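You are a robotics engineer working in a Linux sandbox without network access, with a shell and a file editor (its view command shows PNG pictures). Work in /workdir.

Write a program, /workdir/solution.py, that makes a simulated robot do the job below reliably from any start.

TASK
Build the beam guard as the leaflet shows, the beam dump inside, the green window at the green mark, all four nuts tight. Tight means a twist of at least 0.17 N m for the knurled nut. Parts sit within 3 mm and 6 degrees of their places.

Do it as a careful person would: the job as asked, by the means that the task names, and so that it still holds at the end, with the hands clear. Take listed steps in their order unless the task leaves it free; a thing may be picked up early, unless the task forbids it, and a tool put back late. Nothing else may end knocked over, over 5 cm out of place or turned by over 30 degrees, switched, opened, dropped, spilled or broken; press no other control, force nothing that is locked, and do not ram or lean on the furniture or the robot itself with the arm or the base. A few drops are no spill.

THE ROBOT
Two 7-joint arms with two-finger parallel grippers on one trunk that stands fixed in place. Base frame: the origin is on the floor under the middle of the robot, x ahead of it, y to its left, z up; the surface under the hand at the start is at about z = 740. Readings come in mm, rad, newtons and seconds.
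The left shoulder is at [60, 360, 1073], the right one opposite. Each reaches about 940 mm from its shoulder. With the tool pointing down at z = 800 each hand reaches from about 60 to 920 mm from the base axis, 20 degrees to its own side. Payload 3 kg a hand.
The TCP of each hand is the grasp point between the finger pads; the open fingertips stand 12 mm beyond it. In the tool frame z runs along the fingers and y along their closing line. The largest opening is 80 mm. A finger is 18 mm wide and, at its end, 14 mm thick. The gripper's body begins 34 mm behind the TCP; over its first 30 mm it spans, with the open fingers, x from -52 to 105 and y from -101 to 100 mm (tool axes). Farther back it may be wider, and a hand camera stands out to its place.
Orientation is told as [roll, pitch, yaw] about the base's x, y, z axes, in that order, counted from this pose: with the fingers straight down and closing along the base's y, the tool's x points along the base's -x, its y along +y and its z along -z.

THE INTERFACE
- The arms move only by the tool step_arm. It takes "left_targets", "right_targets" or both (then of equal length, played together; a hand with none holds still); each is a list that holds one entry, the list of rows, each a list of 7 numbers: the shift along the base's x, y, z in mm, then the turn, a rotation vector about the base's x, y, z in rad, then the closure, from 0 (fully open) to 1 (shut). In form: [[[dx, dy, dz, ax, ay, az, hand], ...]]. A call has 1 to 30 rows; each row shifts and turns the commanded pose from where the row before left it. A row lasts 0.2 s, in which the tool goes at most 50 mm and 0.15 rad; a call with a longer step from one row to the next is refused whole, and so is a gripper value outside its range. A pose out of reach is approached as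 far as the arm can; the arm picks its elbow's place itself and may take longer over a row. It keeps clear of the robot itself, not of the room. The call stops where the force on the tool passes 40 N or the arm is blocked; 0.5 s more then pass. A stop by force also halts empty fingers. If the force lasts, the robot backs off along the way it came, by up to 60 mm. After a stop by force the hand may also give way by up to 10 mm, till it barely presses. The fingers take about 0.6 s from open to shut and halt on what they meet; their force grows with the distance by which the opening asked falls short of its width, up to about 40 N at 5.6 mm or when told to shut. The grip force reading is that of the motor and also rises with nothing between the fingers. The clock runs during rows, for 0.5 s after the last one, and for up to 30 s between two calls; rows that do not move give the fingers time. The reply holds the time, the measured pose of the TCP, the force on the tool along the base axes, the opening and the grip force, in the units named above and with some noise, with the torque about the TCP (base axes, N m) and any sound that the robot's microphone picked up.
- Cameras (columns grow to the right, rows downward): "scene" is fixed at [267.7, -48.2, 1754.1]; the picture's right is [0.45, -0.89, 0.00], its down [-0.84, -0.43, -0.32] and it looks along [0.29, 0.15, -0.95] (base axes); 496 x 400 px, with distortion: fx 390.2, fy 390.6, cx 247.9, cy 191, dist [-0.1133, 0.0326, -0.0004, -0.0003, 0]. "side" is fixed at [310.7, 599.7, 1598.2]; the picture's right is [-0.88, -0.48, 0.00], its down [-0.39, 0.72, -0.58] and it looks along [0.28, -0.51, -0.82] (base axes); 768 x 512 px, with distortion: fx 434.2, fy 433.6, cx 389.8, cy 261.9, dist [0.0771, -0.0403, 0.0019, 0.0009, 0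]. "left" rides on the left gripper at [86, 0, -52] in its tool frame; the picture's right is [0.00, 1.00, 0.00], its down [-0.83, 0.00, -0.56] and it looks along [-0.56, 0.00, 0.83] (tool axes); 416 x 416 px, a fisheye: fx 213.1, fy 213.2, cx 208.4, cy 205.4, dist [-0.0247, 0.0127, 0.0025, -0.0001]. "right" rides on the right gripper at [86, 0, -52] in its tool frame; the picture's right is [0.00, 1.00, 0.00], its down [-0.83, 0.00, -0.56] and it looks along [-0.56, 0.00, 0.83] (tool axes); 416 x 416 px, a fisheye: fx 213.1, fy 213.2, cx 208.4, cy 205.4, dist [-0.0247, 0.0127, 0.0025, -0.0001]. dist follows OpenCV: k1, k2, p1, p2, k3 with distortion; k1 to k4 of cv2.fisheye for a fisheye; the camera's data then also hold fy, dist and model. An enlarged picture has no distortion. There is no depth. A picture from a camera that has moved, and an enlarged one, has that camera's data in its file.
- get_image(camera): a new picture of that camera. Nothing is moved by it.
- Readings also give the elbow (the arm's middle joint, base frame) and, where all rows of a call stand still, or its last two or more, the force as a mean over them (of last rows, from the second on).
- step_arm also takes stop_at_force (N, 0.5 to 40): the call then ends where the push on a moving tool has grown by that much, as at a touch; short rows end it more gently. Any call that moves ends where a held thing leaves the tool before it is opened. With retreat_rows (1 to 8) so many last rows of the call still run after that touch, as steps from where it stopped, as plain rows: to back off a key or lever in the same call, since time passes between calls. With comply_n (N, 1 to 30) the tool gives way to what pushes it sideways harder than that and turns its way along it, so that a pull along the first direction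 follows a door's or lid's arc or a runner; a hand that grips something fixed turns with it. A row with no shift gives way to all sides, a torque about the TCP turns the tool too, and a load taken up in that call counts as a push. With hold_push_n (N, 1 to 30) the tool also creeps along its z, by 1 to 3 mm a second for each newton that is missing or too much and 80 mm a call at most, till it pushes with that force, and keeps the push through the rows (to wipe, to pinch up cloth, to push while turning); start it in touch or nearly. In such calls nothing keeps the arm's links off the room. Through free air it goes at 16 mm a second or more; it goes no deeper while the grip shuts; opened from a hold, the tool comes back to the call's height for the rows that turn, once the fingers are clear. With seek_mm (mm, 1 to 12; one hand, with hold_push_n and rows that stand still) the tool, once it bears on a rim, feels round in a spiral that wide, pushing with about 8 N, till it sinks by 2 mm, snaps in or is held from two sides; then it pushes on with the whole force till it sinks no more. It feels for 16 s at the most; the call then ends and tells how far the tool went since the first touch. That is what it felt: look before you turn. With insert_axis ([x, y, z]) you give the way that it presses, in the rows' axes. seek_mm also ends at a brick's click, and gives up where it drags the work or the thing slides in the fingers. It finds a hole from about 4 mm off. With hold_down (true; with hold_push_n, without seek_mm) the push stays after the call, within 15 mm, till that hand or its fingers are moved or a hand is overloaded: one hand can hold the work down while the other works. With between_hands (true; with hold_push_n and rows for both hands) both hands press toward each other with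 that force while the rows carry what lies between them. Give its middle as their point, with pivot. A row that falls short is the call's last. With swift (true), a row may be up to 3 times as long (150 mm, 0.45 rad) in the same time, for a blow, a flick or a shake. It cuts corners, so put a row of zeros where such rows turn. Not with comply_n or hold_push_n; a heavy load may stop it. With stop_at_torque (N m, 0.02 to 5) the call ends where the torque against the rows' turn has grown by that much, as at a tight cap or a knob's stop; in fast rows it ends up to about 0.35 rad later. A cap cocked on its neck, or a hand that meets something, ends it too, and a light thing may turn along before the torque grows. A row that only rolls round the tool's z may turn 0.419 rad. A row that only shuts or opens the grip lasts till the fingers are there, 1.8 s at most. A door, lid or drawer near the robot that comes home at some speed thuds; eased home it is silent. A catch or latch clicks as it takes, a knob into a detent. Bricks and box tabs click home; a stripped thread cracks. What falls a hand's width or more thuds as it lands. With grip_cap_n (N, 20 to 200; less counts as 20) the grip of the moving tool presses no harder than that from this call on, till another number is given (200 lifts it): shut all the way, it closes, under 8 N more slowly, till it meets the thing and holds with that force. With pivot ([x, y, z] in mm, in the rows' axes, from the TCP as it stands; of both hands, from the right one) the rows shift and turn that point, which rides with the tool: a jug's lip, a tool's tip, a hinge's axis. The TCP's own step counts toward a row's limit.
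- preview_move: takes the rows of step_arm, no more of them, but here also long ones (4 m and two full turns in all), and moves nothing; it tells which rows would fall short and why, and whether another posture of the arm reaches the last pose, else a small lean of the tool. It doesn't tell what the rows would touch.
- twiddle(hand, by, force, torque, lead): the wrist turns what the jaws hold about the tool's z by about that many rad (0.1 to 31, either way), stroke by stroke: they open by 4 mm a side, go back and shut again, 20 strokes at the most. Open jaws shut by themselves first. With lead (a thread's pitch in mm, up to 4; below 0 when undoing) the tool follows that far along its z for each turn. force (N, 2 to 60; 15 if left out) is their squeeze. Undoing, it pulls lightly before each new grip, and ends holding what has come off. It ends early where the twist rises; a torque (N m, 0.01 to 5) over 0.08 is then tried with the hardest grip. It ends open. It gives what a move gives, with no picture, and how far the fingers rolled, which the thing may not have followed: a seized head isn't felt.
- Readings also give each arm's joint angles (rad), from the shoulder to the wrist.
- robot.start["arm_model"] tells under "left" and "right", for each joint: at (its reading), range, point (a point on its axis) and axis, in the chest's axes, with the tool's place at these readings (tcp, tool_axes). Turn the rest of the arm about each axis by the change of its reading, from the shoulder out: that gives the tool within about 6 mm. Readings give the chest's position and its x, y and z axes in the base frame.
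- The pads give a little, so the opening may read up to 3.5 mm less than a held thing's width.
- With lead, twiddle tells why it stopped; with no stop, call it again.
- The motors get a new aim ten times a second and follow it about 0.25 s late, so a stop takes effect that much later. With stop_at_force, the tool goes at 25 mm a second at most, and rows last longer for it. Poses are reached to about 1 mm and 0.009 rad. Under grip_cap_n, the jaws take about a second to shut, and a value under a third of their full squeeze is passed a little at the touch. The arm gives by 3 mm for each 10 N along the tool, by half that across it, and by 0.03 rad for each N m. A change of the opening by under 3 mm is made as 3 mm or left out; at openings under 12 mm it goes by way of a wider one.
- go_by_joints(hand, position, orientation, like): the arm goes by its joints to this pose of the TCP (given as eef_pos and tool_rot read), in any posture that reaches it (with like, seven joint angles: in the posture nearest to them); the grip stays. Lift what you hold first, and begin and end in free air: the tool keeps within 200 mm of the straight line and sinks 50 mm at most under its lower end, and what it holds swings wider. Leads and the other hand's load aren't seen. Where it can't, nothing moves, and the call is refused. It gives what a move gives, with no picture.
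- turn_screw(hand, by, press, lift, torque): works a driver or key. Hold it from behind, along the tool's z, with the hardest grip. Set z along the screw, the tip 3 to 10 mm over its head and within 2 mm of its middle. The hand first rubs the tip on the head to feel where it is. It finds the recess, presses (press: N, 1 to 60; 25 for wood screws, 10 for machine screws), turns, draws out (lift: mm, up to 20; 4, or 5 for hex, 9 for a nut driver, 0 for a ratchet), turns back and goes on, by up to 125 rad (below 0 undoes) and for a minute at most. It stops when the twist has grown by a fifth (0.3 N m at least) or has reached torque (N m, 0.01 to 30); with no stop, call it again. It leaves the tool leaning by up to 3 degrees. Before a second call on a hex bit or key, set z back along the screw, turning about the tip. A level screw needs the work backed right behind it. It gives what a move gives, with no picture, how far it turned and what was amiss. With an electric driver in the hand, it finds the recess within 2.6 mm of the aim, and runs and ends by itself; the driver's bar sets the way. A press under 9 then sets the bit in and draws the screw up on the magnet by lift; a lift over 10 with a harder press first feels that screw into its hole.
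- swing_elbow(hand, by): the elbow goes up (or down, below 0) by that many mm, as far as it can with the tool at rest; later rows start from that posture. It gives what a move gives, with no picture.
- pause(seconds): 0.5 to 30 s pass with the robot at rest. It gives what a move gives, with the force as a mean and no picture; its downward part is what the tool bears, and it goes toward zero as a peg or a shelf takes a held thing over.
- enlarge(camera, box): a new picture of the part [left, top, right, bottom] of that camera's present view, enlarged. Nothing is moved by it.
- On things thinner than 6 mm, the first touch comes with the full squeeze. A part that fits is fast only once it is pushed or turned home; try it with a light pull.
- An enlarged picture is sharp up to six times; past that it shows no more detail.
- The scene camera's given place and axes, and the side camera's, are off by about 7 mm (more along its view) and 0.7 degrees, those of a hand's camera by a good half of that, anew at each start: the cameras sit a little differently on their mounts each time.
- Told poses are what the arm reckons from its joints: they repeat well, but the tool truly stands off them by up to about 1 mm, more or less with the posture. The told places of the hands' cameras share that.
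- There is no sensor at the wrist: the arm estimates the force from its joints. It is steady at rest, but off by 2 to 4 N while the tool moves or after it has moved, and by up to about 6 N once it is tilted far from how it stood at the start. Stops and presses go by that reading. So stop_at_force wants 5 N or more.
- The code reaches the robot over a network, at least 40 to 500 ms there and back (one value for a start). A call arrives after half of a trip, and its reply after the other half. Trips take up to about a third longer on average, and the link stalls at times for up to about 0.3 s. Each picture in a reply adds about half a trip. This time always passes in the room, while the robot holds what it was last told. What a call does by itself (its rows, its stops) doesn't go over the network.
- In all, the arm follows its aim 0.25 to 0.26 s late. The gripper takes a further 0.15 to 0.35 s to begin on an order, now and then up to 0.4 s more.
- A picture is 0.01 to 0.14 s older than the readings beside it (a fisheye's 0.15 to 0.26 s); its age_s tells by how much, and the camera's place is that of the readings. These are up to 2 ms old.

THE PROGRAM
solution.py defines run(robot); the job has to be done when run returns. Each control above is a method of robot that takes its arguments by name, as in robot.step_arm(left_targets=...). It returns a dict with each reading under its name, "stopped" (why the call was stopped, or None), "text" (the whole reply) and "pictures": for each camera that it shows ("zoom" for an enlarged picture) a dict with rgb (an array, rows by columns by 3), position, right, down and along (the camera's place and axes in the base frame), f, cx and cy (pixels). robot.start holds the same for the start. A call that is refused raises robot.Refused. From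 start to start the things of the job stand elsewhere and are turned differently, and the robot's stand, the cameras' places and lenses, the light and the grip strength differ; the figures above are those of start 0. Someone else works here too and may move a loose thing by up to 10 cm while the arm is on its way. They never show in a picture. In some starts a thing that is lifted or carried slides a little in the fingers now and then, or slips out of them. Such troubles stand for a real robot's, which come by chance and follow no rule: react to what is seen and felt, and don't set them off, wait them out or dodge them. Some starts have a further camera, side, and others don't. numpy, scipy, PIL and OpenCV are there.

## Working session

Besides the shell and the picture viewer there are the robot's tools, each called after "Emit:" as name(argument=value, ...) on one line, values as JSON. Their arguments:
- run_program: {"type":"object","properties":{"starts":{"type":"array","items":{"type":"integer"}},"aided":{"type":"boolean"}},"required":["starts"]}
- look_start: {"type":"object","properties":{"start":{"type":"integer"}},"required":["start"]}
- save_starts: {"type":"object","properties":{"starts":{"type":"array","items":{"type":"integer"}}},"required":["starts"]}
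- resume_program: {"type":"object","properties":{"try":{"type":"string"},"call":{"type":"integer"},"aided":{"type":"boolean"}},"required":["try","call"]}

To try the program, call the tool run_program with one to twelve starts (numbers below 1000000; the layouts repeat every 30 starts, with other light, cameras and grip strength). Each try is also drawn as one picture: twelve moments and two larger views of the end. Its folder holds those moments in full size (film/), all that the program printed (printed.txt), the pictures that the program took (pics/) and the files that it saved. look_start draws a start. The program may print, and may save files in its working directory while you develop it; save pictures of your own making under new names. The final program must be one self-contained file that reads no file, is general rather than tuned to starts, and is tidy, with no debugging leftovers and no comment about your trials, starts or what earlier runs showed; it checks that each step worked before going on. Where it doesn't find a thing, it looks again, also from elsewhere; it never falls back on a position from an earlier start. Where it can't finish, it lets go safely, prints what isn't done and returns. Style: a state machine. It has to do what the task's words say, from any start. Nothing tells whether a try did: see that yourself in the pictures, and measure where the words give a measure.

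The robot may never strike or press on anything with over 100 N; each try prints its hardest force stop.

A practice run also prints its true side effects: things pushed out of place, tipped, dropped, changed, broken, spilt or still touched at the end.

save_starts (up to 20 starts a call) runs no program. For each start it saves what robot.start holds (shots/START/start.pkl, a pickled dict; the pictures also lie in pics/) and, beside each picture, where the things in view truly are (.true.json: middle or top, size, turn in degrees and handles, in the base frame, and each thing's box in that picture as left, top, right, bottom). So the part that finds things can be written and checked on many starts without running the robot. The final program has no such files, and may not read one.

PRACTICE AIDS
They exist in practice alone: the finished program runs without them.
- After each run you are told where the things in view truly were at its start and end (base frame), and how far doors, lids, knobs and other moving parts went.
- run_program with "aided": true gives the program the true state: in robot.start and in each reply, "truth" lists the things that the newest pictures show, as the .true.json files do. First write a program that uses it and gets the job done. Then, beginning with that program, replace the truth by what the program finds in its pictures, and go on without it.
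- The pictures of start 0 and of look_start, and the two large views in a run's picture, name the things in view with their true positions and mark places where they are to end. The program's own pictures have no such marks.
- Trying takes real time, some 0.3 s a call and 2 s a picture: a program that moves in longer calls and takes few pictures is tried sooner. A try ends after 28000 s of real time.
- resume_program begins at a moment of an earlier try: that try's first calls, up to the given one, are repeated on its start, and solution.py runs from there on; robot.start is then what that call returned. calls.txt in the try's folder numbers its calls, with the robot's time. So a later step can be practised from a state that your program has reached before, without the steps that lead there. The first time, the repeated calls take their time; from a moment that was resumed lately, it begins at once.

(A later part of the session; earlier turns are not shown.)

```bash
cd /workdir; cat src/g_job.py
```

```text
# ---------------------------------------------------------------- the job

OVERHEAD = TABLE + 157      # above this, only the leaflets and the wall are in the way
LOOKOUT = TABLE + 240
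COARSE, FINE = (8, 5, 3, 2, 1.2), (3, 2, 1.2, 0.8, 0.5)
TRIALS = [(0, 0), (0, 0), (0, 0.9), (0, -0.9), (1.3, 0), (-1.3, 0), (2.5, 0), (-2.5, 0), *product((1.3, -1.3), (1.7, -1.7))]
PATIENCE = 60               # the effort that may be spent without progress: 1 for a plan, 5 for a survey


class State(Enum):
    SURVEY = auto()
    SEARCH = auto()
    PLAN = auto()
    PULL = auto()
    DRAG = auto()
    PICK = auto()
    SET_DOWN = auto()
    INSERT = auto()
    CHECK = auto()
    TIGHTEN = auto()
    RECOVER = auto()
    DONE = auto()


class Job:
    def __init__(self, robot):
        self.robot = robot
        self.arms = [Arm(robot, "left"), Arm(robot, "right")]
        self.bench = Bench()
        self.planner = Planner(self.bench, self.arms)
        self.errand = None
        self.unchecked = None       # the errand whose part may be in its seat now
        self.leads = []             # missing parts, each at a place where it may be
        self.sighted_by = None      # the arm that measured the base last
        self.tightened = dict.fromkeys(STEPS[-1], 0)
        self.surveys = 0
        self.pulled = False

    def run(self):
        state, record, stalled = State.SURVEY, 0, 0
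        while state is not State.DONE and stalled < PATIENCE:
            try:
                state = getattr(self, state.name.lower())()
            except (Setback, self.robot.Refused) as trouble:
                print(f"{state.name}: {trouble}")
                state = State.RECOVER
            progress = len(self.bench.fitted) + sum(self.tightened.values())
            stalled = 0 if progress > record else stalled + {State.PLAN: 1, State.RECOVER: 1, State.SURVEY: 5}.get(state, 0)
            record = max(record, progress)
        self.finish()

    # ------------------------------------------------ getting about

    def travel(self, arm, goal, leeway=0.0):
        """Goes up and across, as low as is clear, and ends over the goal."""
        skin, solids = arm.skin(), self.bench.solids()
        floor = OVERHEAD - min((skin @ pose[2, :3]).min() for pose in (arm.aim, goal))
        end = at_height(goal, max(floor, goal[2, 3]))
        routes = [[arm.aim, *(arm.within_reach(at_height(pose, max(z, pose[2, 3]))) for pose in (arm.aim, end)), end]
                  for z in (floor, max(floor, TABLE + 290), TABLE + 390)]
        route = max(routes, key=lambda route: min(12, *(clearance(apply(pose, skin), solids) for a, b in zip(route[1:], route[2:])
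                                                        for pose in arm.path(a, b, 20, 0.2))))
        for pose in route[1:-1]:
            if norm(pose - arm.aim) > 1 and norm(pose - end) > 0.01:
                arm.move(pose, leeway=30)
        arm.move(end, rest=2, leeway=leeway)

    def park(self, arm):
        place = frame(400, 590 * arm.outward, TABLE + 360)
        if apart(arm.pose, place) > 60:
            self.travel(arm, place, 50)
            arm.unwind()

    def clear_way(self, arm):
        for other in self.arms:
            if other is not arm or other.wound:
                self.park(other)

    def look_out(self, arm, hand, height=LOOKOUT):
        """Takes the hand, upright, to a height over a pose, or as near as it reaches."""
        self.travel(arm, arm.within_reach(frame(*hand[:2, 3], height, yaw_of(hand))), 40)

    # ------------------------------------------------ measuring

    def calibrate(self, arm):
        base, views = at_height(self.bench.base, PLATE_TOP), []
        self.clear_way(arm)
        for roll, aside in ((2.0, 0), (0.7, 60), (0.7, -60), (-0.7, 0), (-2.0, 0)):
            yaw = arm.middle_yaw(base) + roll * arm.outward
            self.look_out(arm, frame(*base[:3, 3], yaw) @ frame(30, aside), TABLE + 280)
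            views.append(arm.look(apply(base, corners((88, 88, 0))), 20))
        mount, base, support = fit_mount(views, base_shape, base)
        if support < 0.4:
            raise Setback("the base is not where it was seen")
        arm.mount, arm.calibrated, self.bench.base, self.sighted_by = mount, True, base, arm

    def sight_base(self, arm, detail=None, fitted=None):
        """Measures the base anew from where the hand is, with a close view of the given point."""
        bench = self.bench
        views = [arm.look(Thing(BASE, bench.base).corners(), 10)]
        if detail is not None:
            views.append(arm.look(detail[None], 22))
        pose, support = best(bench.fit_base(views, bench.base, (*wide, 6, 4, *FINE), fitted) for wide in ((), (20, 10)))
        if support < 0.35:
            raise Setback("the base is not where it was seen")
        bench.base, self.sighted_by = pose, arm

    def sight_rod(self, arm, place):
        """Measures the tip of the rod at a place from two sides, and corrects the base by it."""
        bench = self.bench
        rod = bench.base @ frame(*place[:2, 3])
        tip = apply(rod, [[0, 0, ROD_TOP - 6]])
        views = [arm.look(tip, 16)]
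        self.step_aside(arm, 45)
        views.append(arm.look(tip, 16))
        solids = [solid for thing in bench.guard()[1:] for solid in thing.solids()]
        pose, support = best(fit(views, rod_shape, rod @ frame(*shift), (3, 3, 1.5, 0, 0, 0), FINE, solids)
                             for shift in ((0, 0), *product((2, -2), repeat=2)))
        if support < 0.4:
            raise Setback("a rod is not where it was seen")
        bench.base = frame(*(pose - rod)[:3, 3]) @ bench.base

    def sight_load(self, arm, bumped):
        """Measures how far the held part has slid in the fingers and, if it hangs askew or was bumped, how it has swung."""
        kind, hold = arm.load.kind, inv(self.errand.grip)
        view = arm.look(Thing(kind, arm.pose @ arm.load.pose).corners(), 15)
        view.screen = arm.solids(load=False)
        found, turn = [], 0.01 if kind.period else 0
        for slid in (0, 4, 8, 12, 16):
            pose, support = fit([view], kind.shape, raised(view.hand @ hold, -slid), (0.02, 0.5, 6, 0.004, 0.001, turn), FINE)
            found.append((pose, support - 0.003 * slid))
        for slid, swing in product((0, 8), (-0.3, -0.12, 0, 0.12, 0.3) if bumped or tilt_of(hold) > 0.3 else ()):
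            start = raised(view.hand @ frame(pitch=swing) @ hold, -slid)
            pose, support = fit([view], kind.shape, start, (4, 0.5, 6, 0.005, 0.1, turn), (5, *FINE))
            found.append((pose, 0.72 * support))
        pose, support = best(found)
        if support < 0.6 * kind.sure:
            raise Setback(f"the {kind.name} does not sit in the fingers as it should")
        arm.load.pose = inv(view.hand) @ pose

    def view_loose(self, errand, gap):
        """Looks at the errand's part from two places over it, with the fingers opened for it."""
        arm, points = errand.arm, errand.thing.corners()
        self.look_out(arm, errand.origin @ errand.grip)
        arm.open_to(gap)
        first = arm.look(points, 20)
        self.step_aside(arm, 70)
        return [first, arm.look(points, 20)]

    def sight_loose(self, errand, views, reaches):
        """Measures the errand's part. Tells whether it lies as planned; if it is gone, it is to be searched for."""
        bench, thing, kind = self.bench, errand.thing, errand.thing.kind
        solids = bench.solids([thing])
        pose, support = measure(views, kind, thing.pose, reaches, solids)
        _, latest = fit(views[-1:], kind.shape, pose, spread_of(kind, 0.5, 0.5, 0, 0), reaches[-1:], solids)
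        if support < kind.sure + 0.14 or latest < kind.sure or not plausible(views, Thing(kind, pose), solids):
            print(f"The {kind.name} is not where it was seen.")
            bench.loose.remove(thing)
            bench.vain.append(thing)
            self.leads.append(thing)
            return False
        thing.pose, planned = pose, errand.origin
        errand.origin = kind.like(pose, planned)
        return norm((errand.origin - planned)[:3, 3]) < 5 and angle_between(errand.origin, planned) < 0.15

    def step_aside(self, arm, distance):
        """Moves the hand sideways for a second angle of view, to the side with more reach."""
        sides = [arm.aim @ frame(0, side * distance) for side in (1, -1)]
        self.travel(arm, max(sides, key=lambda pose: min(arm.slack(pose), 50) - abs(pose[0, 3] - 500) / 99), distance / 2)

    def sight_seat(self, arm, seat, guess):
        """Measures a part on the base from two places over it. Gives its pose on the base, or None if it is not there."""
        bench = self.bench
        if seat.kind is not ROOF:
            self.sight_base(arm, fitted={**bench.fitted, seat: guess})
        part = Thing(seat.kind, bench.base @ guess)
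        top = part.corners()[part.corners()[:, 2] > part.pose[2, 3] - 40]
        views = [arm.look(top, 15)]
        self.step_aside(arm, 80)
        views.append(arm.look(top, 15))
        others = bench.guard(fitted={other: pose for other, pose in bench.fitted.items() if other is not seat})
        solids = [solid for thing in others for solid in thing.solids()]
        pose, support = best(fit(views, seat.kind.shape, raised(part.pose, up), spread_of(seat.kind, 2, 6, 0, 0.04), FINE, solids)
                             for up in (0, -3, 5))
        return inv(bench.base) @ pose if support > seat.kind.sure else None

    # ------------------------------------------------ states

    def survey(self):
        """Looks over the bench from four places, which differ each time."""
        bench, shots, known = self.bench, [], self.bench.loose
        dx, dy = 50 * np.sin(2.0 * self.surveys), 60 * np.sin(1.3 * self.surveys)
        self.surveys += 1
        for x, arm in product((436, 680), self.arms):
            self.look_out(arm, frame(x + dx, 215 * arm.outward + dy), TABLE + 390)
            shots.append((arm, arm.overview()))
        views = [view for _, view in shots]
        if not bench.leaflets:
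            bench.find_leaflets(views)
        bench.find_base(views)
        self.sighted_by = None
        for arm in self.arms:
            if not arm.calibrated:
                self.calibrate(arm)
        for arm, view in shots:
            view.pose = view.hand @ arm.mount
        if not bench.fitted:
            bench.find_leaflets(views)
        bench.map_room(views)
        bench.find_parts(views)
        self.leads = [thing for thing in known if all(apart(thing.pose, other.pose) > 20 for other in bench.loose)]
        for kind in filter(bench.lacking, PARTS):
            self.leads += bench.strays(views, kind, AREA, 0.15)[:bench.lacking(kind) + 1]
        return State.PLAN

    def search(self):
        """Looks from four sides round a place where a missing part may be."""
        bench, lead, views = self.bench, self.leads.pop(0), []
        x, y, _ = lead.middle
        place = frame(x, y, TABLE + 300)
        arm = min(self.arms, key=lambda arm: abs(norm(place[:2, 3] - arm.shoulder[:2]) - 480))
        self.clear_way(arm)
        arm.open_to(80)
        for roll in (2.2, 0.75, -0.75, -2.2):
            self.look_out(arm, place @ frame(yaw=arm.middle_yaw(place) + roll * arm.outward) @ frame(-90), place[2, 3])
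            views.append(arm.overview())
        found = bench.strays(views, lead.kind, (x - 220, y - 220, x + 220, y + 220), lead.kind.sure)
        bench.loose += found[:1]
        if not found:
            bench.vain.append(lead)
            self.leads = [other for other in self.leads if other.kind is not lead.kind or apart(other.pose, lead.pose) > 60]
        return State.PLAN

    def plan(self):
        bench, self.errand = self.bench, None
        self.leads = [lead for lead in self.leads if bench.lacking(lead.kind)]
        if self.unchecked:
            return State.CHECK
        if self.leads:
            return State.SEARCH
        if not self.pulled and not bench.fitted and (distance := self.planner.pull_needed()):
            self.errand = self.planner.shifting(self.planner.in_front_of_base(distance))
            return State.PICK if self.errand else State.PULL
        if any(seat in bench.fitted and not rounds for seat, rounds in self.tightened.items()):
            return State.TIGHTEN
        for step in STEPS:
            if seats := [seat for seat in step if seat not in bench.fitted]:
                self.errand = self.planner.next_errand(seats)
                if self.errand is None:
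                    return self.reconsider(seats[0].kind)
                return State.DRAG if self.errand.dragged else State.PICK
        return State.TIGHTEN if min(self.tightened.values()) < 2 else State.DONE

    def reconsider(self, kind):
        """When no part of this kind can be taken, has those searched for that were only seen from afar."""
        self.leads = [thing for thing in self.bench.loose if thing.kind is kind and not thing.examined]
        if not self.leads:
            raise Setback(f"no {kind.name} is to be had")
        self.bench.loose = [thing for thing in self.bench.loose if thing not in self.leads]
        return State.SEARCH

    def pull(self):
        """Draws the bare base into reach with the shut fingers in its round pocket."""
        bench = self.bench
        start, distance = bench.base, self.planner.pull_needed()
        hands = [(arm, frame(*start[:2, 3], PLATE_TOP + 8.5, yaw_of(start)) @ turn) for arm in self.arms for turn in QUARTERS]
        arm, hand = min(hands, key=lambda pair: self.planner.strain(*pair, 0, 40, bench.solids()[:-5] + Thing(BASE, start).solids()[1:]))
        self.clear_way(arm)
        self.look_out(arm, hand)
        self.sight_base(arm)
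        hand = bench.base @ inv(start) @ hand
        arm.open_to(0)
        arm.move(raised(hand, 15), step=12)
        if arm.feel(hand, 7) > 2:
            raise Setback("the fingers missed the pocket")
        self.pulled = True
        arm.move(frame(-distance - 11) @ hand, step=3, stop_at_force=30)
        arm.move(frame(11) @ arm.aim)
        bench.base = frame(*(arm.pose - hand)[:2, 3]) @ bench.base
        self.look_out(arm, arm.aim)
        arm.open_to(80)
        self.sight_base(arm)
        return State.PLAN

    def drag(self):
        """Slides a lying post along the bench under the fingertips."""
        errand, arm, post = self.errand, self.errand.arm, self.errand.thing
        self.clear_way(arm)
        if not self.sight_loose(errand, self.view_loose(errand, SPAN), COARSE):
            return State.PLAN
        hand = errand.origin @ errand.grip
        self.travel(arm, hand)
        if arm.feel(raised(hand, 15), 14, step=12) > 3 or not 1 < arm.feel(raised(hand, -8), 6) < 16:
            raise Setback("the fingertips did not come down on the post")
        hand = arm.pose
        arm.move(raised(hand, -4))
        arm.move(errand.target @ inv(errand.origin) @ arm.aim, step=5, turn=0.05, stop_at_force=20)
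        post.pose, post.shifted = at_height(arm.pose, hand[2, 3]) @ inv(hand) @ post.pose, False
        self.planner.failed.append(errand.target @ errand.grip)
        arm.move(raised(arm.aim, 30), step=10)
        return State.PLAN

    def pick(self):
        errand, bench = self.errand, self.bench
        arm, thing, kind = errand.arm, errand.thing, errand.thing.kind
        self.clear_way(arm)
        if errand.seat and (self.sighted_by is not arm or kind is ROOF):
            self.look_out(arm, frame(*bench.base[:3, 3], yaw_of(errand.target @ errand.grip)))
            self.sight_base(arm)
        views = self.view_loose(errand, kind.opening)
        if not self.sight_loose(errand, views, COARSE):
            return State.PLAN
        near = backed(errand.origin @ errand.grip, 45)
        self.travel(arm, near)
        if arm.feel(near, 14, step=12) > 3:
            raise Setback("the hand met something on its way down")
        arm.settle(near)
        if not self.sight_loose(errand, [views[1], arm.look(thing.corners(), 10)], FINE):
            return State.PLAN
        hand = errand.origin @ errand.grip
        arm.settle(backed(hand, min(kind.depth + 20 + 15 * thing.tipped, 45)))
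        if arm.feel(hand, 7) > 3:
            raise Setback(f"the fingers met something beside the {kind.name}")
        errand.grip = inv(errand.origin) @ arm.pose
        arm.open_to(0)
        if not arm.holds(kind):
            raise Setback(f"the fingers did not close on the {kind.name}")
        bench.loose.remove(thing)
        arm.load = Thing(kind, inv(errand.grip))
        arm.move(raised(arm.aim, 30), step=8)
        return State.INSERT if errand.seat else State.SET_DOWN

    def put(self, arm, aim, entry, trials, bumped=False):
        """Lowers the held part to the pose that aim() gives, feeling round for the way in. Tells whether it got there."""
        for tried, offset in enumerate(trials):
            target = aim()
            self.sight_load(arm, bumped or tried > 0)
            hand = target @ frame(*offset) @ inv(arm.load.pose)
            arm.move(raised(hand, entry + 10), step=12)
            arm.settle(raised(hand, entry + 5))
            above = arm.feel(raised(hand, -3), 7) - 3
            if above < min(entry / 2, 9):
                return True
            print(f"The {arm.load.kind.name} stops {above:.0f} mm over its place.")
            if offset is not trials[-1]:
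                arm.move(raised(arm.aim, max(entry + 10 - above, 10)), step=10)
        return False

    def let_go(self, arm):
        arm.open_to(arm.load.kind.opening)
        arm.move(backed(arm.aim, 30), step=10)

    def put_loose(self, arm, target, bumped=False):
        def aim():
            self.travel(arm, target @ inv(arm.load.pose))
            return target

        thing = Thing(arm.load.kind, target, shifted=True)
        self.put(arm, aim, 25, TRIALS[1:4], bumped)
        self.let_go(arm)
        if tilt_of(target) < thing.kind.rights + 0.1:
            thing.pose = frame(*thing.middle[:2], thing.kind.top, yaw_of(target))
        self.bench.loose.append(thing)

    def set_down(self):
        self.put_loose(self.errand.arm, raised(self.errand.target, -3))
        return State.PLAN

    def insert(self):
        def aim():
            self.travel(arm, bench.base @ place @ inv(arm.load.pose))
            if seat.kind is not ROOF:
                self.sight_base(arm, apply(bench.base, [*place[:2, 3], ROD_TOP - 5]) if seat.kind is POST else None)
            if seat.kind is NUT:
                self.sight_rod(arm, place)
            return bench.base @ place

        bench, arm, seat, place = self.bench, self.errand.arm, self.errand.seat, self.errand.place
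        if not self.put(arm, aim, seat.entry, TRIALS[:3] if seat.kind.rack else TRIALS):
            raise Setback(f"the {seat.kind.name} does not go in")
        self.unchecked = self.errand
        self.let_go(arm)
        return State.CHECK

    def check(self):
        """Looks whether the part is in its seat. If it sits badly it counts as loose, to be taken again."""
        errand, bench = self.unchecked, self.bench
        arm, seat = errand.arm, errand.seat
        guess = seat.kind.like(raised(seat.pose, seat.thread), errand.place)
        self.clear_way(arm)
        self.look_out(arm, bench.base @ guess @ errand.grip)
        pose = self.sight_seat(arm, seat, guess)
        self.unchecked = None
        if pose is None:
            self.leads.insert(0, Thing(seat.kind, bench.base @ guess))
            return State.PLAN
        error = untwist(inv(guess) @ pose)
        if norm(error[:2]) < 4 and error[2] < 2.5 and abs(error[5]) < 0.09:
            bench.fitted[seat] = pose
        else:
            bench.loose.append(Thing(seat.kind, bench.base @ pose))
        return State.PLAN

    def tighten(self):
        """Turns a nut down stroke by stroke, until it has withstood the twist twice and is seen to sit on the roof."""
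        bench = self.bench
        seat = min((seat for seat in self.tightened if seat in bench.fitted), key=self.tightened.get)
        solids = bench.solids(guard=bench.guard(fitted={other: pose for other, pose in bench.fitted.items() if other is not seat}))
        nut = bench.base @ bench.fitted[seat]
        arm, sweep = max(((arm, self.planner.sweep(arm, nut, solids)) for arm in self.arms),
                         key=lambda pair: len(pair[1]) + 6 * (pair[0] is self.sighted_by))
        if len(sweep) < 3:
            raise Setback("there is no room to turn a nut")
        self.clear_way(arm)
        self.look_out(arm, sweep[0], OVERHEAD + 30)
        arm.open_to(NUT.opening)
        self.sight_nut(arm, seat, 0)
        nut = bench.base @ bench.fitted[seat]
        first = raised(frame(*nut[:3, 3], yaw_of(sweep[0])), 2)
        stroke = arm.roll(sweep[0]) - arm.roll(sweep[-1])
        self.travel(arm, first)
        arm.settle(raised(first, 20))
        if arm.feel(first, 7) > 3:
            raise Setback("the fingers met something beside the nut")
        left, held, turned = max(bench.fitted[seat][2, 3] - seat.pose[2, 3], 0), self.tightened[seat], 0.0
        while held < 2 and turned < 2 * np.pi * (left + 2.5):
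            arm.move(raised(first, -min(turned / (2 * np.pi), left)))
            arm.open_to(0)
            if not arm.holds(NUT):
                raise Setback("the fingers did not close on the nut")
            start, limit = arm.roll(arm.pose), float(np.clip(0.01 * arm.squeeze, 0.2, 0.25))
            stopped = arm.move(arm.aim @ frame(yaw=-min(stroke, 1.2) if held else -stroke), turn=0.06 if held else 0.41, stop_at_torque=limit)
            held = held + 1 if stopped else 0
            turned += start - arm.roll(arm.pose)
            arm.open_to(NUT.opening)
            arm.move(arm.aim @ frame(yaw=start - arm.roll(arm.aim)), turn=0.41)
        self.look_out(arm, arm.aim, OVERHEAD + 30)
        self.sight_nut(arm, seat, left)
        tight = held == 2 and bench.fitted[seat][2, 3] < seat.pose[2, 3] + 2
        self.tightened[seat] = self.tightened[seat] + 1 if tight else 0
        return State.PLAN

    def sight_nut(self, arm, seat, sunk):
        pose = self.sight_seat(arm, seat, raised(self.bench.fitted[seat], -sunk))
        if pose is None:
            raise Setback("a nut is not to be seen on its rod")
        self.bench.fitted[seat] = pose

    def recover(self):
        """Puts back what is still held, notes where a part fell, and takes the hands up."""
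        errand, fallen = self.errand, None
        for arm in self.arms:
            if arm.load and arm.holds(arm.load.kind):
                self.put_loose(arm, errand.origin, bumped=True)
            if arm.load:
                fallen = Thing(arm.load.kind, arm.pose @ arm.load.pose)
                self.leads += [fallen, errand.thing]
            if arm.closure == 1:
                arm.open_to(max(arm.gap + 14, 18))
            self.park(arm)
            arm.open_to(80)
        if fallen:
            self.unchecked = errand if errand.seat and apart(fallen.pose, errand.target) < 25 else None
            return State.PLAN
        if errand:
            self.planner.failed += [errand.origin @ errand.grip, errand.target @ errand.grip]
        self.errand = None
        return State.SURVEY

    def finish(self):
        try:
            self.recover()
        except (Setback, self.robot.Refused) as trouble:
            print(f"The hands could not be cleared: {trouble}")
        undone = [f"{seat.kind.name} not fitted" for seat in SEATS if seat not in self.bench.fitted]
        undone += ["nut not tight" for seat, rounds in self.tightened.items() if seat in self.bench.fitted and not rounds]
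        print("Not done: " + ", ".join(undone) if undone else "The beam guard is built and its nuts are tight.")


def run(robot):
    Job(robot).run()
```

```bash
cd /workdir; cat src/f_plan.py src/c_kit.py
```

```text
# ---------------------------------------------------------------- what to move next, and how

CLEARANCES = (3.5, 0.7)     # wanted round the hand, and enough at a pinch
LEANS = [side * lean for lean in (0.2, 0.45, 0.7, 0.85, 1.0, 1.15, 1.3, 1.5, 1.8, 2.05, 2.25, 2.45, 2.6, 2.8, 3.1) for side in (1, -1)]
SPAN = 56                   # the opening with which both fingertips rest on a lying post
FINISHED = {seat: seat.pose for seat in SEATS}


@dataclass
class Errand:
    """One arm takes one thing from its origin to a target, which is a seat or a free spot on the bench."""
    thing: Thing
    arm: Arm
    grip: np.ndarray
    origin: np.ndarray
    target: np.ndarray
    strain: float
    seat: Seat = None
    place: np.ndarray = None  # the target as a pose on the base
    dragged: bool = False


def clearance(points, solids):
    """The least distance between the points and the solids, up to 30."""
    low, high, least = points.min(0), points.max(0), 30
    for solid in solids:
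        middle, extent = solid.pose[:3, 3], np.abs(solid.pose[:3, :3]) @ solid.half + least
        if (low < middle + extent).all() and (middle - extent < high).all():
            least = solid.distance(points[points[:, 2] < middle[2] + extent[2]]).min(initial=least)
    return least


def sunk(hand, gap, floor=TABLE):
    """By how much the fingers are too low over a floor, or the rest of the hand over the bench."""
    heights = hand_skin(gap) @ hand[2, :3] + hand[2, 3]
    return max(floor + 1.5 - heights.min(), TABLE + 11 - heights[:len(HAND_SKIN)].min(), 0)


def easiest(errands):
    return min((errand for errand in errands if errand and errand.strain < np.inf), key=lambda errand: errand.strain, default=None)


class Planner:
    def __init__(self, bench, arms):
        self.bench, self.arms = bench, arms
        self.failed = []     # poses of a hand that are better not tried again
        self.margin = CLEARANCES[0]

    def strain(self, arm, hand, gap, rise, solids):
        """How awkward a pose of the hand is; infinite if it is out of reach or too close to something."""
        slack = min(arm.slack(hand), arm.slack(backed(hand, rise))) if tilt_of(hand) < 1.15 else -1
        if slack < 0 or sunk(hand, gap) > 0.5:
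            return np.inf
        skin = apply(hand, hand_skin(gap))
        free, height = clearance(skin, solids), skin[:, 2] - TABLE
        if free >= self.margin and abs(hand[2, 1]) > 0.1:
            free = min(free, *(clearance(apply(backed(hand, way), hand_skin(gap)), solids) for way in (20, 45)))
        if tilt_of(hand) > 0.5:
            free = min(free, *((solid.distance(arm.wrist_joint(hand)) - 66) / 4 for solid in solids))
        if free < self.margin:
            return np.inf
        clutter = sum(np.mean(self.bench.room_at(skin[height < limit]) == 0) for limit in (20, 75) if height.min() < limit)
        failures = sum(apart(hand, other) < 30 and angle_between(hand, other) < 0.4 for other in self.failed)
        return 40 / (min(slack, 150) + 10) + 20 / free + 4 * tilt_of(hand) + 2 * hand[2, 0] + 3 * clutter + 3 * failures

    def errand(self, thing, targets, leans, seat=None, hover=0):
        """The easiest way to bring the thing to one of the targets, or to at most hover over it, if there is one."""
        kind, options, solids = thing.kind, [], self.bench.solids([thing])
        gap, origins = kind.opening, thing.pose @ kind.turns()
        rise, foot = seat.entry + 10 if seat else 40, thing.skin()[:, 2].min()
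        floor = foot + 3 if foot > TABLE + 6 else TABLE
        for arm, grip in product(self.arms, kind.grips(leans, thing.tipped)):
            if clearance(apply(grip, hand_skin(gap)), kind.solids) < 1:
                continue
            hands = [raised(hand, min(sunk(hand, gap, floor), 7 if kind is NUT else 3)) for hand in origins @ grip]
            taking = [self.strain(arm, hand, gap, 45, solids) + 8 * abs(hand[2, 1]) for hand in hands]
            i = np.argmin(taking)
            if taking[i] < np.inf:
                grip = inv(origins[i]) @ hands[i]
                lifts = [hover if seat else min(sunk(pose @ grip, gap), hover) for pose in targets]
                placing = [self.strain(arm, raised(pose @ grip, lift), gap, rise, solids) + 6 * tilt_of(pose) + 0.2 * lift
                           for pose, lift in zip(targets, lifts)]
                j = np.argmin(placing)
                target = raised(targets[j], lifts[j])
                options.append(Errand(thing, arm, grip, origins[i], target, taking[i] + placing[j], seat, inv(self.bench.base) @ target))
        return easiest(options)

    def fitting(self, things, seats, leans=(0,), slide=0.0):
        """An errand that fills one of the seats. The part is let go with that share of its way in left to slide."""
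        return easiest(self.errand(thing, self.bench.base @ raised(seat.pose, seat.thread) @ thing.kind.turns(), leans, seat,
                                   slide * seat.entry) for thing, seat in product(things, seats))

    def free_spots(self, thing, radius):
        """Bare places clear of the finished guard: the roomiest ones between the arms, and the nearest ones."""
        bench = self.bench
        spots = level_grid((330, -450, 820, 450), TABLE, 10).reshape(-1, 3)
        spots = spots[bench.room_at(spots) > radius + 20]
        solids = bench.solids([thing], bench.guard(fitted=FINISHED))
        low, high = (np.min([solid.distance(spots + (0, 0, z)) for solid in solids], 0) for z in (5, 115))
        slack = np.array([230 - np.abs(norm(spots[:, :2] - arm.shoulder[:2], axis=1) - 530) for arm in self.arms])
        room, way = np.minimum(low, 60) + np.minimum(high, 120), norm((spots - thing.middle)[:, :2], axis=1)
        found = []
        for score, reach, count in ((room - 0.05 * way, slack.min(0), 3), (room - way, slack.max(0), 1)):
            best = [i for i in np.argsort(-score) if low[i] > radius + 25 and way[i] > 40 and reach[i] > 0][:200]
            found.append([pose for pose, _ in distinct([(frame(*spots[i]), score[i]) for i in best], 60)[:count]])
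        return found

    def resting(self, thing, tips, hover):
        """An errand that takes the thing to a free spot and lets it go there, tipped either way by one of these angles."""
        kind = thing.kind
        rests = [Thing(kind, frame(yaw=yaw, pitch=tip) @ frame(*-kind.middle))
                 for yaw in np.arange(12) * np.pi / 6 for tip in np.unique(np.outer(tips, (1, -1)))]
        poses = [raised(rest.pose, 3 - rest.skin()[:, 2].min()) for rest in rests]
        for spots in filter(None, self.free_spots(thing, np.abs(rests[0].skin()[:, :2]).max())):
            targets = [spot @ pose for spot in spots for pose in poses]
            if errand := self.errand(thing, targets, (0,), None, hover) or self.errand(thing, targets, LEANS, None, hover):
                return errand
        return None

    def shifting(self, things):
        """An errand that takes one of the things to a free spot: stood up if that can be done, else turned half of the way,
        else as it lies. A round part may be let go tipped, as it rights itself."""
        for thing in things:
            kind, overturned = thing.kind, tilt_of(thing.pose) > 2.3
            if kind.rack or (thing.shifted and not thing.tipped):
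                continue
            ways = [(np.linspace(0, kind.rights, 4), 6 * kind.rights) if thing.tipped else ((0,), 0)]
            if overturned:
                ways.append(((1.3, QUARTER, 1.8), 32))
            if thing.tipped and not thing.shifted:
                ways.append(((np.pi if overturned else QUARTER,), 0))
            for tips, hover in ways:
                if errand := self.resting(thing, tips, hover):
                    return errand
        return None

    def awkward_nuts(self):
        """The loose nuts that could not be taken straight from above once the guard stands."""
        bench = self.bench
        solids = bench.solids(bench.loose, bench.guard(fitted=FINISHED))
        return [thing for thing in bench.loose if thing.kind is NUT
                and (thing.tipped or min(self.strain(arm, raised(thing.pose @ turn, 2.5), NUT.opening + 6, 40, solids)
                                                      for arm in self.arms for turn in NUT.turns()) == np.inf)]

    def blockers(self, things):
        """The taller loose things round these, the nearest first."""
        near = [(norm(other.middle - thing.middle), other) for thing in things for other in self.bench.loose
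                if other.corners()[:, 2].max() > thing.corners()[:, 2].max() + 20]
        return [other for distance, other in sorted(near, key=lambda pair: pair[0]) if distance < 135]

    def next_errand(self, seats):
        """Clears awkward nuts and fallen parts while that is easy, fills one of the seats, or else makes room for that."""
        things = [thing for thing in self.bench.loose if thing.kind is seats[0].kind]
        fallen = [thing for thing in things if thing.tipped]
        for self.margin in CLEARANCES:
            errand = (self.shifting(self.awkward_nuts()) or self.fitting(fallen, seats) or self.shifting(fallen)
                      or easiest(self.dragging(thing) for thing in fallen if thing.kind is POST)
                      or self.fitting(things, seats) or self.fitting(things, seats, LEANS[:2]) or self.shifting(things)
                      or self.shifting(self.blockers(things)) or self.fitting(things, seats, LEANS)
                      or self.fitting(things, seats, LEANS, 0.2))
            if errand:
                break
        self.margin = CLEARANCES[0]
        return errand

    def dragging(self, post):
        """For a lying post that cannot be taken: an errand that slides and turns it under the fingertips to where it can."""
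        def taking(spot):
            return min(self.strain(arm, spot @ take, POST.opening + 8, 45, solids) for arm, take in product(self.arms, takes))

        start = frame(*post.middle[:2], TABLE, np.arctan2(-post.pose[0, 2], post.pose[1, 2]))
        skin, solids, options = apply(inv(start), post.skin()) + (0, 0, 3), self.bench.solids([post]), []
        top = skin[np.abs(skin[:, 1]) < 46, 2].max() - 3
        leans = (0, 0.3, -0.3)
        takes = [frame(0, y, 21, yaw, lean) for y, yaw, lean in product((0, 35, -35), (QUARTER, -QUARTER), leans)]
        pushes = [frame(0, 0, top + 9 * abs(lean), yaw, lean) @ frame(z=12) for yaw, lean in product((0, np.pi), leans)]
        pushes = [(arm, push) for arm, push in product(self.arms, pushes) if self.strain(arm, start @ push, SPAN, 45, solids) < np.inf]
        if not pushes or taking(start) < np.inf:
            return None
        moves = np.array(list(product(range(-180, 181, 15), range(-180, 181, 15), np.linspace(-1.6, 1.6, 11))))
        for effort, x, y, yaw in sorted(zip(norm(moves * (1, 1, 60), axis=1), *moves.T)):
            shares = np.linspace(1, 0, int(effort / 15) + 1, endpoint=False)
            way = [frame(t * x, t * y) @ start @ frame(yaw=t * yaw) for t in shares]
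            if len(options) < 16 and all(clearance(apply(spot, skin), solids) > 1 for spot in way) and taking(way[0]) < np.inf:
                swept = np.vstack([apply(spot, skin) for spot in way])
                clutter = np.sum((self.bench.room_at(swept) == 0) & (post.solids()[0].distance(swept) > 15)) / len(skin)
                strain, target = taking(way[0]) + effort / 50 + 8 * clutter, way[0] @ inv(start) @ post.pose
                for arm, push in pushes:
                    pushing = max(self.strain(arm, spot @ push, SPAN, 45, solids) for spot in way)
                    if pushing < np.inf:
                        options.append(Errand(post, arm, inv(post.pose) @ start @ push, post.pose, target, strain + pushing, dragged=True))
        return easiest(options)

    def sweep(self, arm, nut, solids):
        """The widest range of yaws through which the hand can turn a nut on its rod, as its first and last pose."""
        hand = raised(frame(*nut[:3, 3]), 2)
        poses = [hand @ frame(yaw=arm.middle_yaw(hand) + roll) for roll in np.linspace(1, -1, 21) * (arm.roll_limit - 0.05)]
        runs = [list(run) for free, run in groupby(poses, lambda pose: self.strain(arm, pose, NUT.opening, 40, solids) < np.inf) if free]
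        return max(runs, key=len, default=[])

    def pull_needed(self):
        """How far the base has to come nearer for the arms to reach its farthest rod."""
        hands = [frame(*apply(self.bench.base, [x, y, 245])) for x, y in RODS]
        slack = min(max(arm.slack(hand @ frame(yaw=arm.middle_yaw(hand))) for arm in self.arms) for hand in hands)
        return min(22 - slack, 43) if slack < 8 else 0

    def in_front_of_base(self, distance):
        solids = Thing(BASE, frame(-distance) @ self.bench.base).solids()
        return [thing for thing in self.bench.loose if clearance(thing.skin(), solids) < 8]


# ---------------------------------------------------------------- the kit

PLATE_TOP = TABLE + 14
RODS = [(62, 62), (-62, 62), (-62, -62), (62, -62)]
ROD_TOP, ROOF_TOP = 125.0, 136.0
SLOT = [(3.1, 15), (3.1, 11.8), (7.05, 11.8), (7.05, 9.95), (3.4, 5.9), (-3.4, 5.9), (-7.05, 9.95), (-7.05, 11.8),
        (-3.1, 11.8), (-3.1, 15), (-12, 15), (-14.1, 14.1), (-15, 12)]
QUARTERS = [frame(yaw=k * QUARTER) for k in range(4)]
PROFILE = np.vstack([polygon([apply(turn, [x, y, 0])[:2] for turn in QUARTERS for x, y in SLOT], 0, ANY, 2),
                     circle(0, 0, 0, 3.4, DARK, 12)])
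MARK = polygon(rectangle(0, -76, 40, 6), 0, GREEN)


def rod_shape(eye):
    rim, face = circle(0, 0, ROD_TOP - 0.5, 2.6, ANY, 16), circle(0, 0, ROD_TOP, 2.1, ANY, 12)
    return np.vstack([flanks(0, 0, 30, ROD_TOP - 18, 3, eye, ANY, 8), flanks(0, 0, ROD_TOP - 14, ROD_TOP - 1.5, 3, eye, ANY, 1.5),
                      rim[rim[:, :2] @ eye[:2] < 0], face[face[:, :2] @ eye[:2] > 0]])


def base_shape(eye):
    return np.vstack([block((88, 88, 7), 0, eye, DARK, 6), MARK,
                      *(moved(frame(x, y), rod_shape(eye - (x, y, 0))) for x, y in RODS)])


def dump_shape(eye):
    edges = [drum(20, -36, 0, eye, RED)]
    if eye[2] > 0:
        edges.append(circle(0, 0, 0, 13, DARK, 24))
    return np.vstack(edges)


def post_shape(eye):
    edges = [moved(frame(z=0 if eye[2] > 0 else -110), PROFILE) if abs(eye[2] + 55) > 55 + 0.2 * norm(eye[:2]) else np.empty((0, 9))]
    for turn in QUARTERS:
        ahead, aside, _ = eye @ turn[:3, :3]
        if ahead > 15 + 0.2 * abs(eye[2]):
            face = [line([15, y, -108], [15, y, -2], ANY, 8) for y in (-3.1, 3.1)]
            face += [line([15, 4 * s, z], [15, 12 * s, z], ANY, 1.5) for s in (-1, 1) for z in (0, -110)
                     if (eye[2] - z) * (z + 55) < 11 * norm(eye[:2])]
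            edges.append(moved(turn, np.vstack(face)))
        if (ahead > 15) != (aside > 15):
            rounding = flanks(12, 12, -108, -2, 3, np.array([ahead, aside]), ANY, 6)
            edges.append(moved(turn, rounding[rounding[:, :2].sum(1) > 24]))
    return np.vstack(edges)


def roof_shape(eye):
    return np.vstack([block((79, 79, 2.5), -26, eye, YELLOW, 6), drum(25, -26, 0, eye, BLUE),
                      *(circle(x, y, -26, 4, ANY, 8) for x, y in RODS)])


def roofed_shape(eye):
    return np.vstack([base_shape(eye), moved(frame(z=ROOF_TOP), roof_shape(eye - (0, 0, ROOF_TOP)))])


def nut_shape(eye):
    knurl, collar = drum(12.1, -10, 0, eye, DARK, 60), drum(7, -14, -10, eye, ANY, 30)
    if eye[2] < -14:
        rim = circle(0, 0, -14, 7, ANY, 30)
        collar = np.vstack([collar, rim[rim[:, :2] @ eye[:2] > 49]])
    edges = [knurl, collar[~upright(0, 0, -10, 0, 12, 12, 12).hides(collar[:, :3], eye) & ((collar[:, 2] < -11) | (eye[2] < -14))]]
    if abs(eye[2] + 7) > 7:
        edges.append(circle(0, 0, 0 if eye[2] > 0 else -14, 3.25, ANY, 12))
    return np.vstack(edges)


def leaflet_shape(eye):
    face = [(-96.5, -210, 0), (0, -210, 265), (0, 210, 265), (-96.5, 210, 0)]
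    return np.vstack([line(face[i - 1], face[i], ANY, 10) for i in range(4)])


@dataclass(eq=False)
class Kind:
    name: str
    shape: Callable          # its edge model, given the eye's place
    outline: np.ndarray      # a flat edge model to scan for
    cell: float              # the grid of that scan
    solids: list
    top: float               # the height of its origin while it waits to be used
    period: float            # the turn after which it is the same again; 0 if it is round
    width: float = 0.0       # between the fingers
    play: float = 0.0        # left between it and each open finger
    depth: float = 0.0       # of the TCP under its top
    sure: float = 0.4        # the support from which it counts as seen from afar
    paint: np.ndarray = None  # a tone that it must show
    patch: np.ndarray = None  # points that have its colour
    two_ended: bool = False  # is the same upside down
    corner: float = 0.0      # how far from its middle the fingers may hold it
    rights: float = 0.0      # the tilt from which it falls back on its foot
    rack: tuple = ()         # what hides its foot while it waits

    @property
    def opening(self):
        return self.width + 2 * self.play

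    @property
    def middle(self):
        return self.solids[0].pose[:3, 3]

    def overturned(self):
        return frame(*2 * self.middle, pitch=np.pi)

    def turns(self):
        """The ways in which the part is the same again."""
        turns = [frame(yaw=yaw) for yaw in np.arange(0, 6.28, self.period or np.pi / 12)]
        return np.array(turns + [self.overturned() @ turn for turn in turns if self.two_ended])

    def grips(self, leans, tipped):
        """Poses of the hand on the part. A leaning hand holds it toward its corner, and a lying post anywhere along it."""
        lying = tipped and self is POST
        return [frame(0 if lying else self.corner * np.sin(lean), 0, -self.depth - deeper - 6, pitch=lean) @ frame(z=6)
                for lean in leans for deeper in ((0, 20, 41, 62) if lying and 0.8 < abs(lean) < 2.3 else (0,))]

    def like(self, pose, other):
        """The same part, with its pose told so that it is turned about as the other pose is."""
        poses = pose @ self.turns()
        pose = poses[np.argmin(angle_between(poses, other))]
        return pose if self.period else pose @ frame(yaw=yaw_of(inv(pose) @ other))


def pane_kind(name, tone):
    outline = np.vstack([line([-53, y, 0], [53, y, 0], ANY) for y in (-2.5, 2.5)])
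    return Kind(name, lambda eye: block((53, 2.3, 52), 0, eye, tone, 4, creases=True), outline, 1.5,
                [upright(0, 0, -104, 0, 53, 2.5)], TABLE + 110, np.pi, 5, 6.5, 6, 0.28, tone,
                line([-50, 0, -1], [50, 0, -1], ANY)[:, :3], two_ended=True, corner=41, rack=(upright(0, 0, -110, -84, 70, 30),))


BASE = Kind("base", base_shape, np.vstack([polygon(rectangle(0, 0, 88, 88), 0, DARK, 6), MARK]), 3.5,
            [upright(0, 0, -14, 0, 88, 88), *(upright(x, y, 0, ROD_TOP, 3, 3, 3) for x, y in RODS)], PLATE_TOP, 2 * np.pi)
DUMP = Kind("beam dump", dump_shape, np.vstack([circle(0, 0, 0, 20, RED), circle(0, 0, 0, 13, DARK, 18)]), 2,
            [upright(0, 0, -36, 0, 20, 20, 20)], TABLE + 36, 0, 40, 9, 12, 0.4, RED, circle(0, 0, 0, 16, ANY)[:, :3],
            rights=0.5)
POST = Kind("post", post_shape, PROFILE, 1.25, [upright(0, 0, -110, 0, 15, 15, 3)], TABLE + 110, QUARTER, 30, 10, 8,
            two_ended=True, corner=8)
PANEL, WINDOW = pane_kind("blue panel", BLUE), pane_kind("green window", GREEN)
ROOF = Kind("roof", roof_shape, polygon(rectangle(0, 0, 79, 79), -26, YELLOW, 6), 3,
            [upright(0, 0, -31, -26, 79, 79), upright(0, 0, -26, 0, 25, 25, 25)], TABLE + 31, QUARTER, 50, 10, 10, 0.36,
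            YELLOW)
NUT = Kind("nut", nut_shape, circle(0, 0, -3, 12.5, DARK), 2,
           [upright(0, 0, -10, 0, 12.5, 12.5, 12.5), upright(0, 0, -14, -10, 7, 7, 7)], TABLE + 14, 0, 24, 7.5, -0.5, 0.34,
           None, circle(0, 0, -5, 7, ANY)[:, :3], rights=0.8)
LEAFLET = Kind("leaflet", leaflet_shape,
               np.vstack([line([-96.5, 210, 0], [-96.5, -210, 0], BLUE, 8),
                          *(line([-96.5, y - 25, 0], [-96.5, y + 25, 0], BLUE, 4) for y in (-240, 240))]), 5,
               [Solid(frame(-48.2, 0, 132.5, pitch=0.349) @ frame(75), (75, 210, 141))], TABLE, 2 * np.pi)
PARTS = (POST, PANEL, WINDOW, ROOF, DUMP, NUT)


@dataclass(eq=False)
class Seat:
    """A part's place on the base."""
    kind: Kind
    pose: np.ndarray
    entry: float             # how far the part slides down from where it begins to engage
    thread: float = 0.0      # how far it is then screwed on


STEPS = [[Seat(DUMP, frame(z=30), 6)],
         [Seat(POST, frame(x, y, 105), 130) for x, y in RODS],
         [Seat(PANEL, turn @ frame(0, -62, 104), 105) for turn in QUARTERS[1:]],
         [Seat(WINDOW, frame(0, -62, 104), 105)],
         [Seat(ROOF, frame(z=ROOF_TOP), 20)],
         [Seat(NUT, frame(x, y, 124), 9, 6) for x, y in RODS]]
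SEATS = [seat for step in STEPS for seat in step]


@dataclass(eq=False)
class Thing:
    kind: Kind
    pose: np.ndarray
    shifted: bool = False    # has been stood on a free spot
    examined: bool = False   # has been looked at from all sides

    @property
    def middle(self):
        return apply(self.pose, self.kind.middle)

    @property
    def tipped(self):
        return tilt_of(self.pose) > 0.3

    def solids(self):
        return [solid.moved(self.pose) for solid in self.kind.solids]

    def skin(self):
        return np.vstack([solid.skin() for solid in self.solids()])

    def corners(self):
        return np.vstack([apply(solid.pose, corners(solid.half)) for solid in self.solids()])
```

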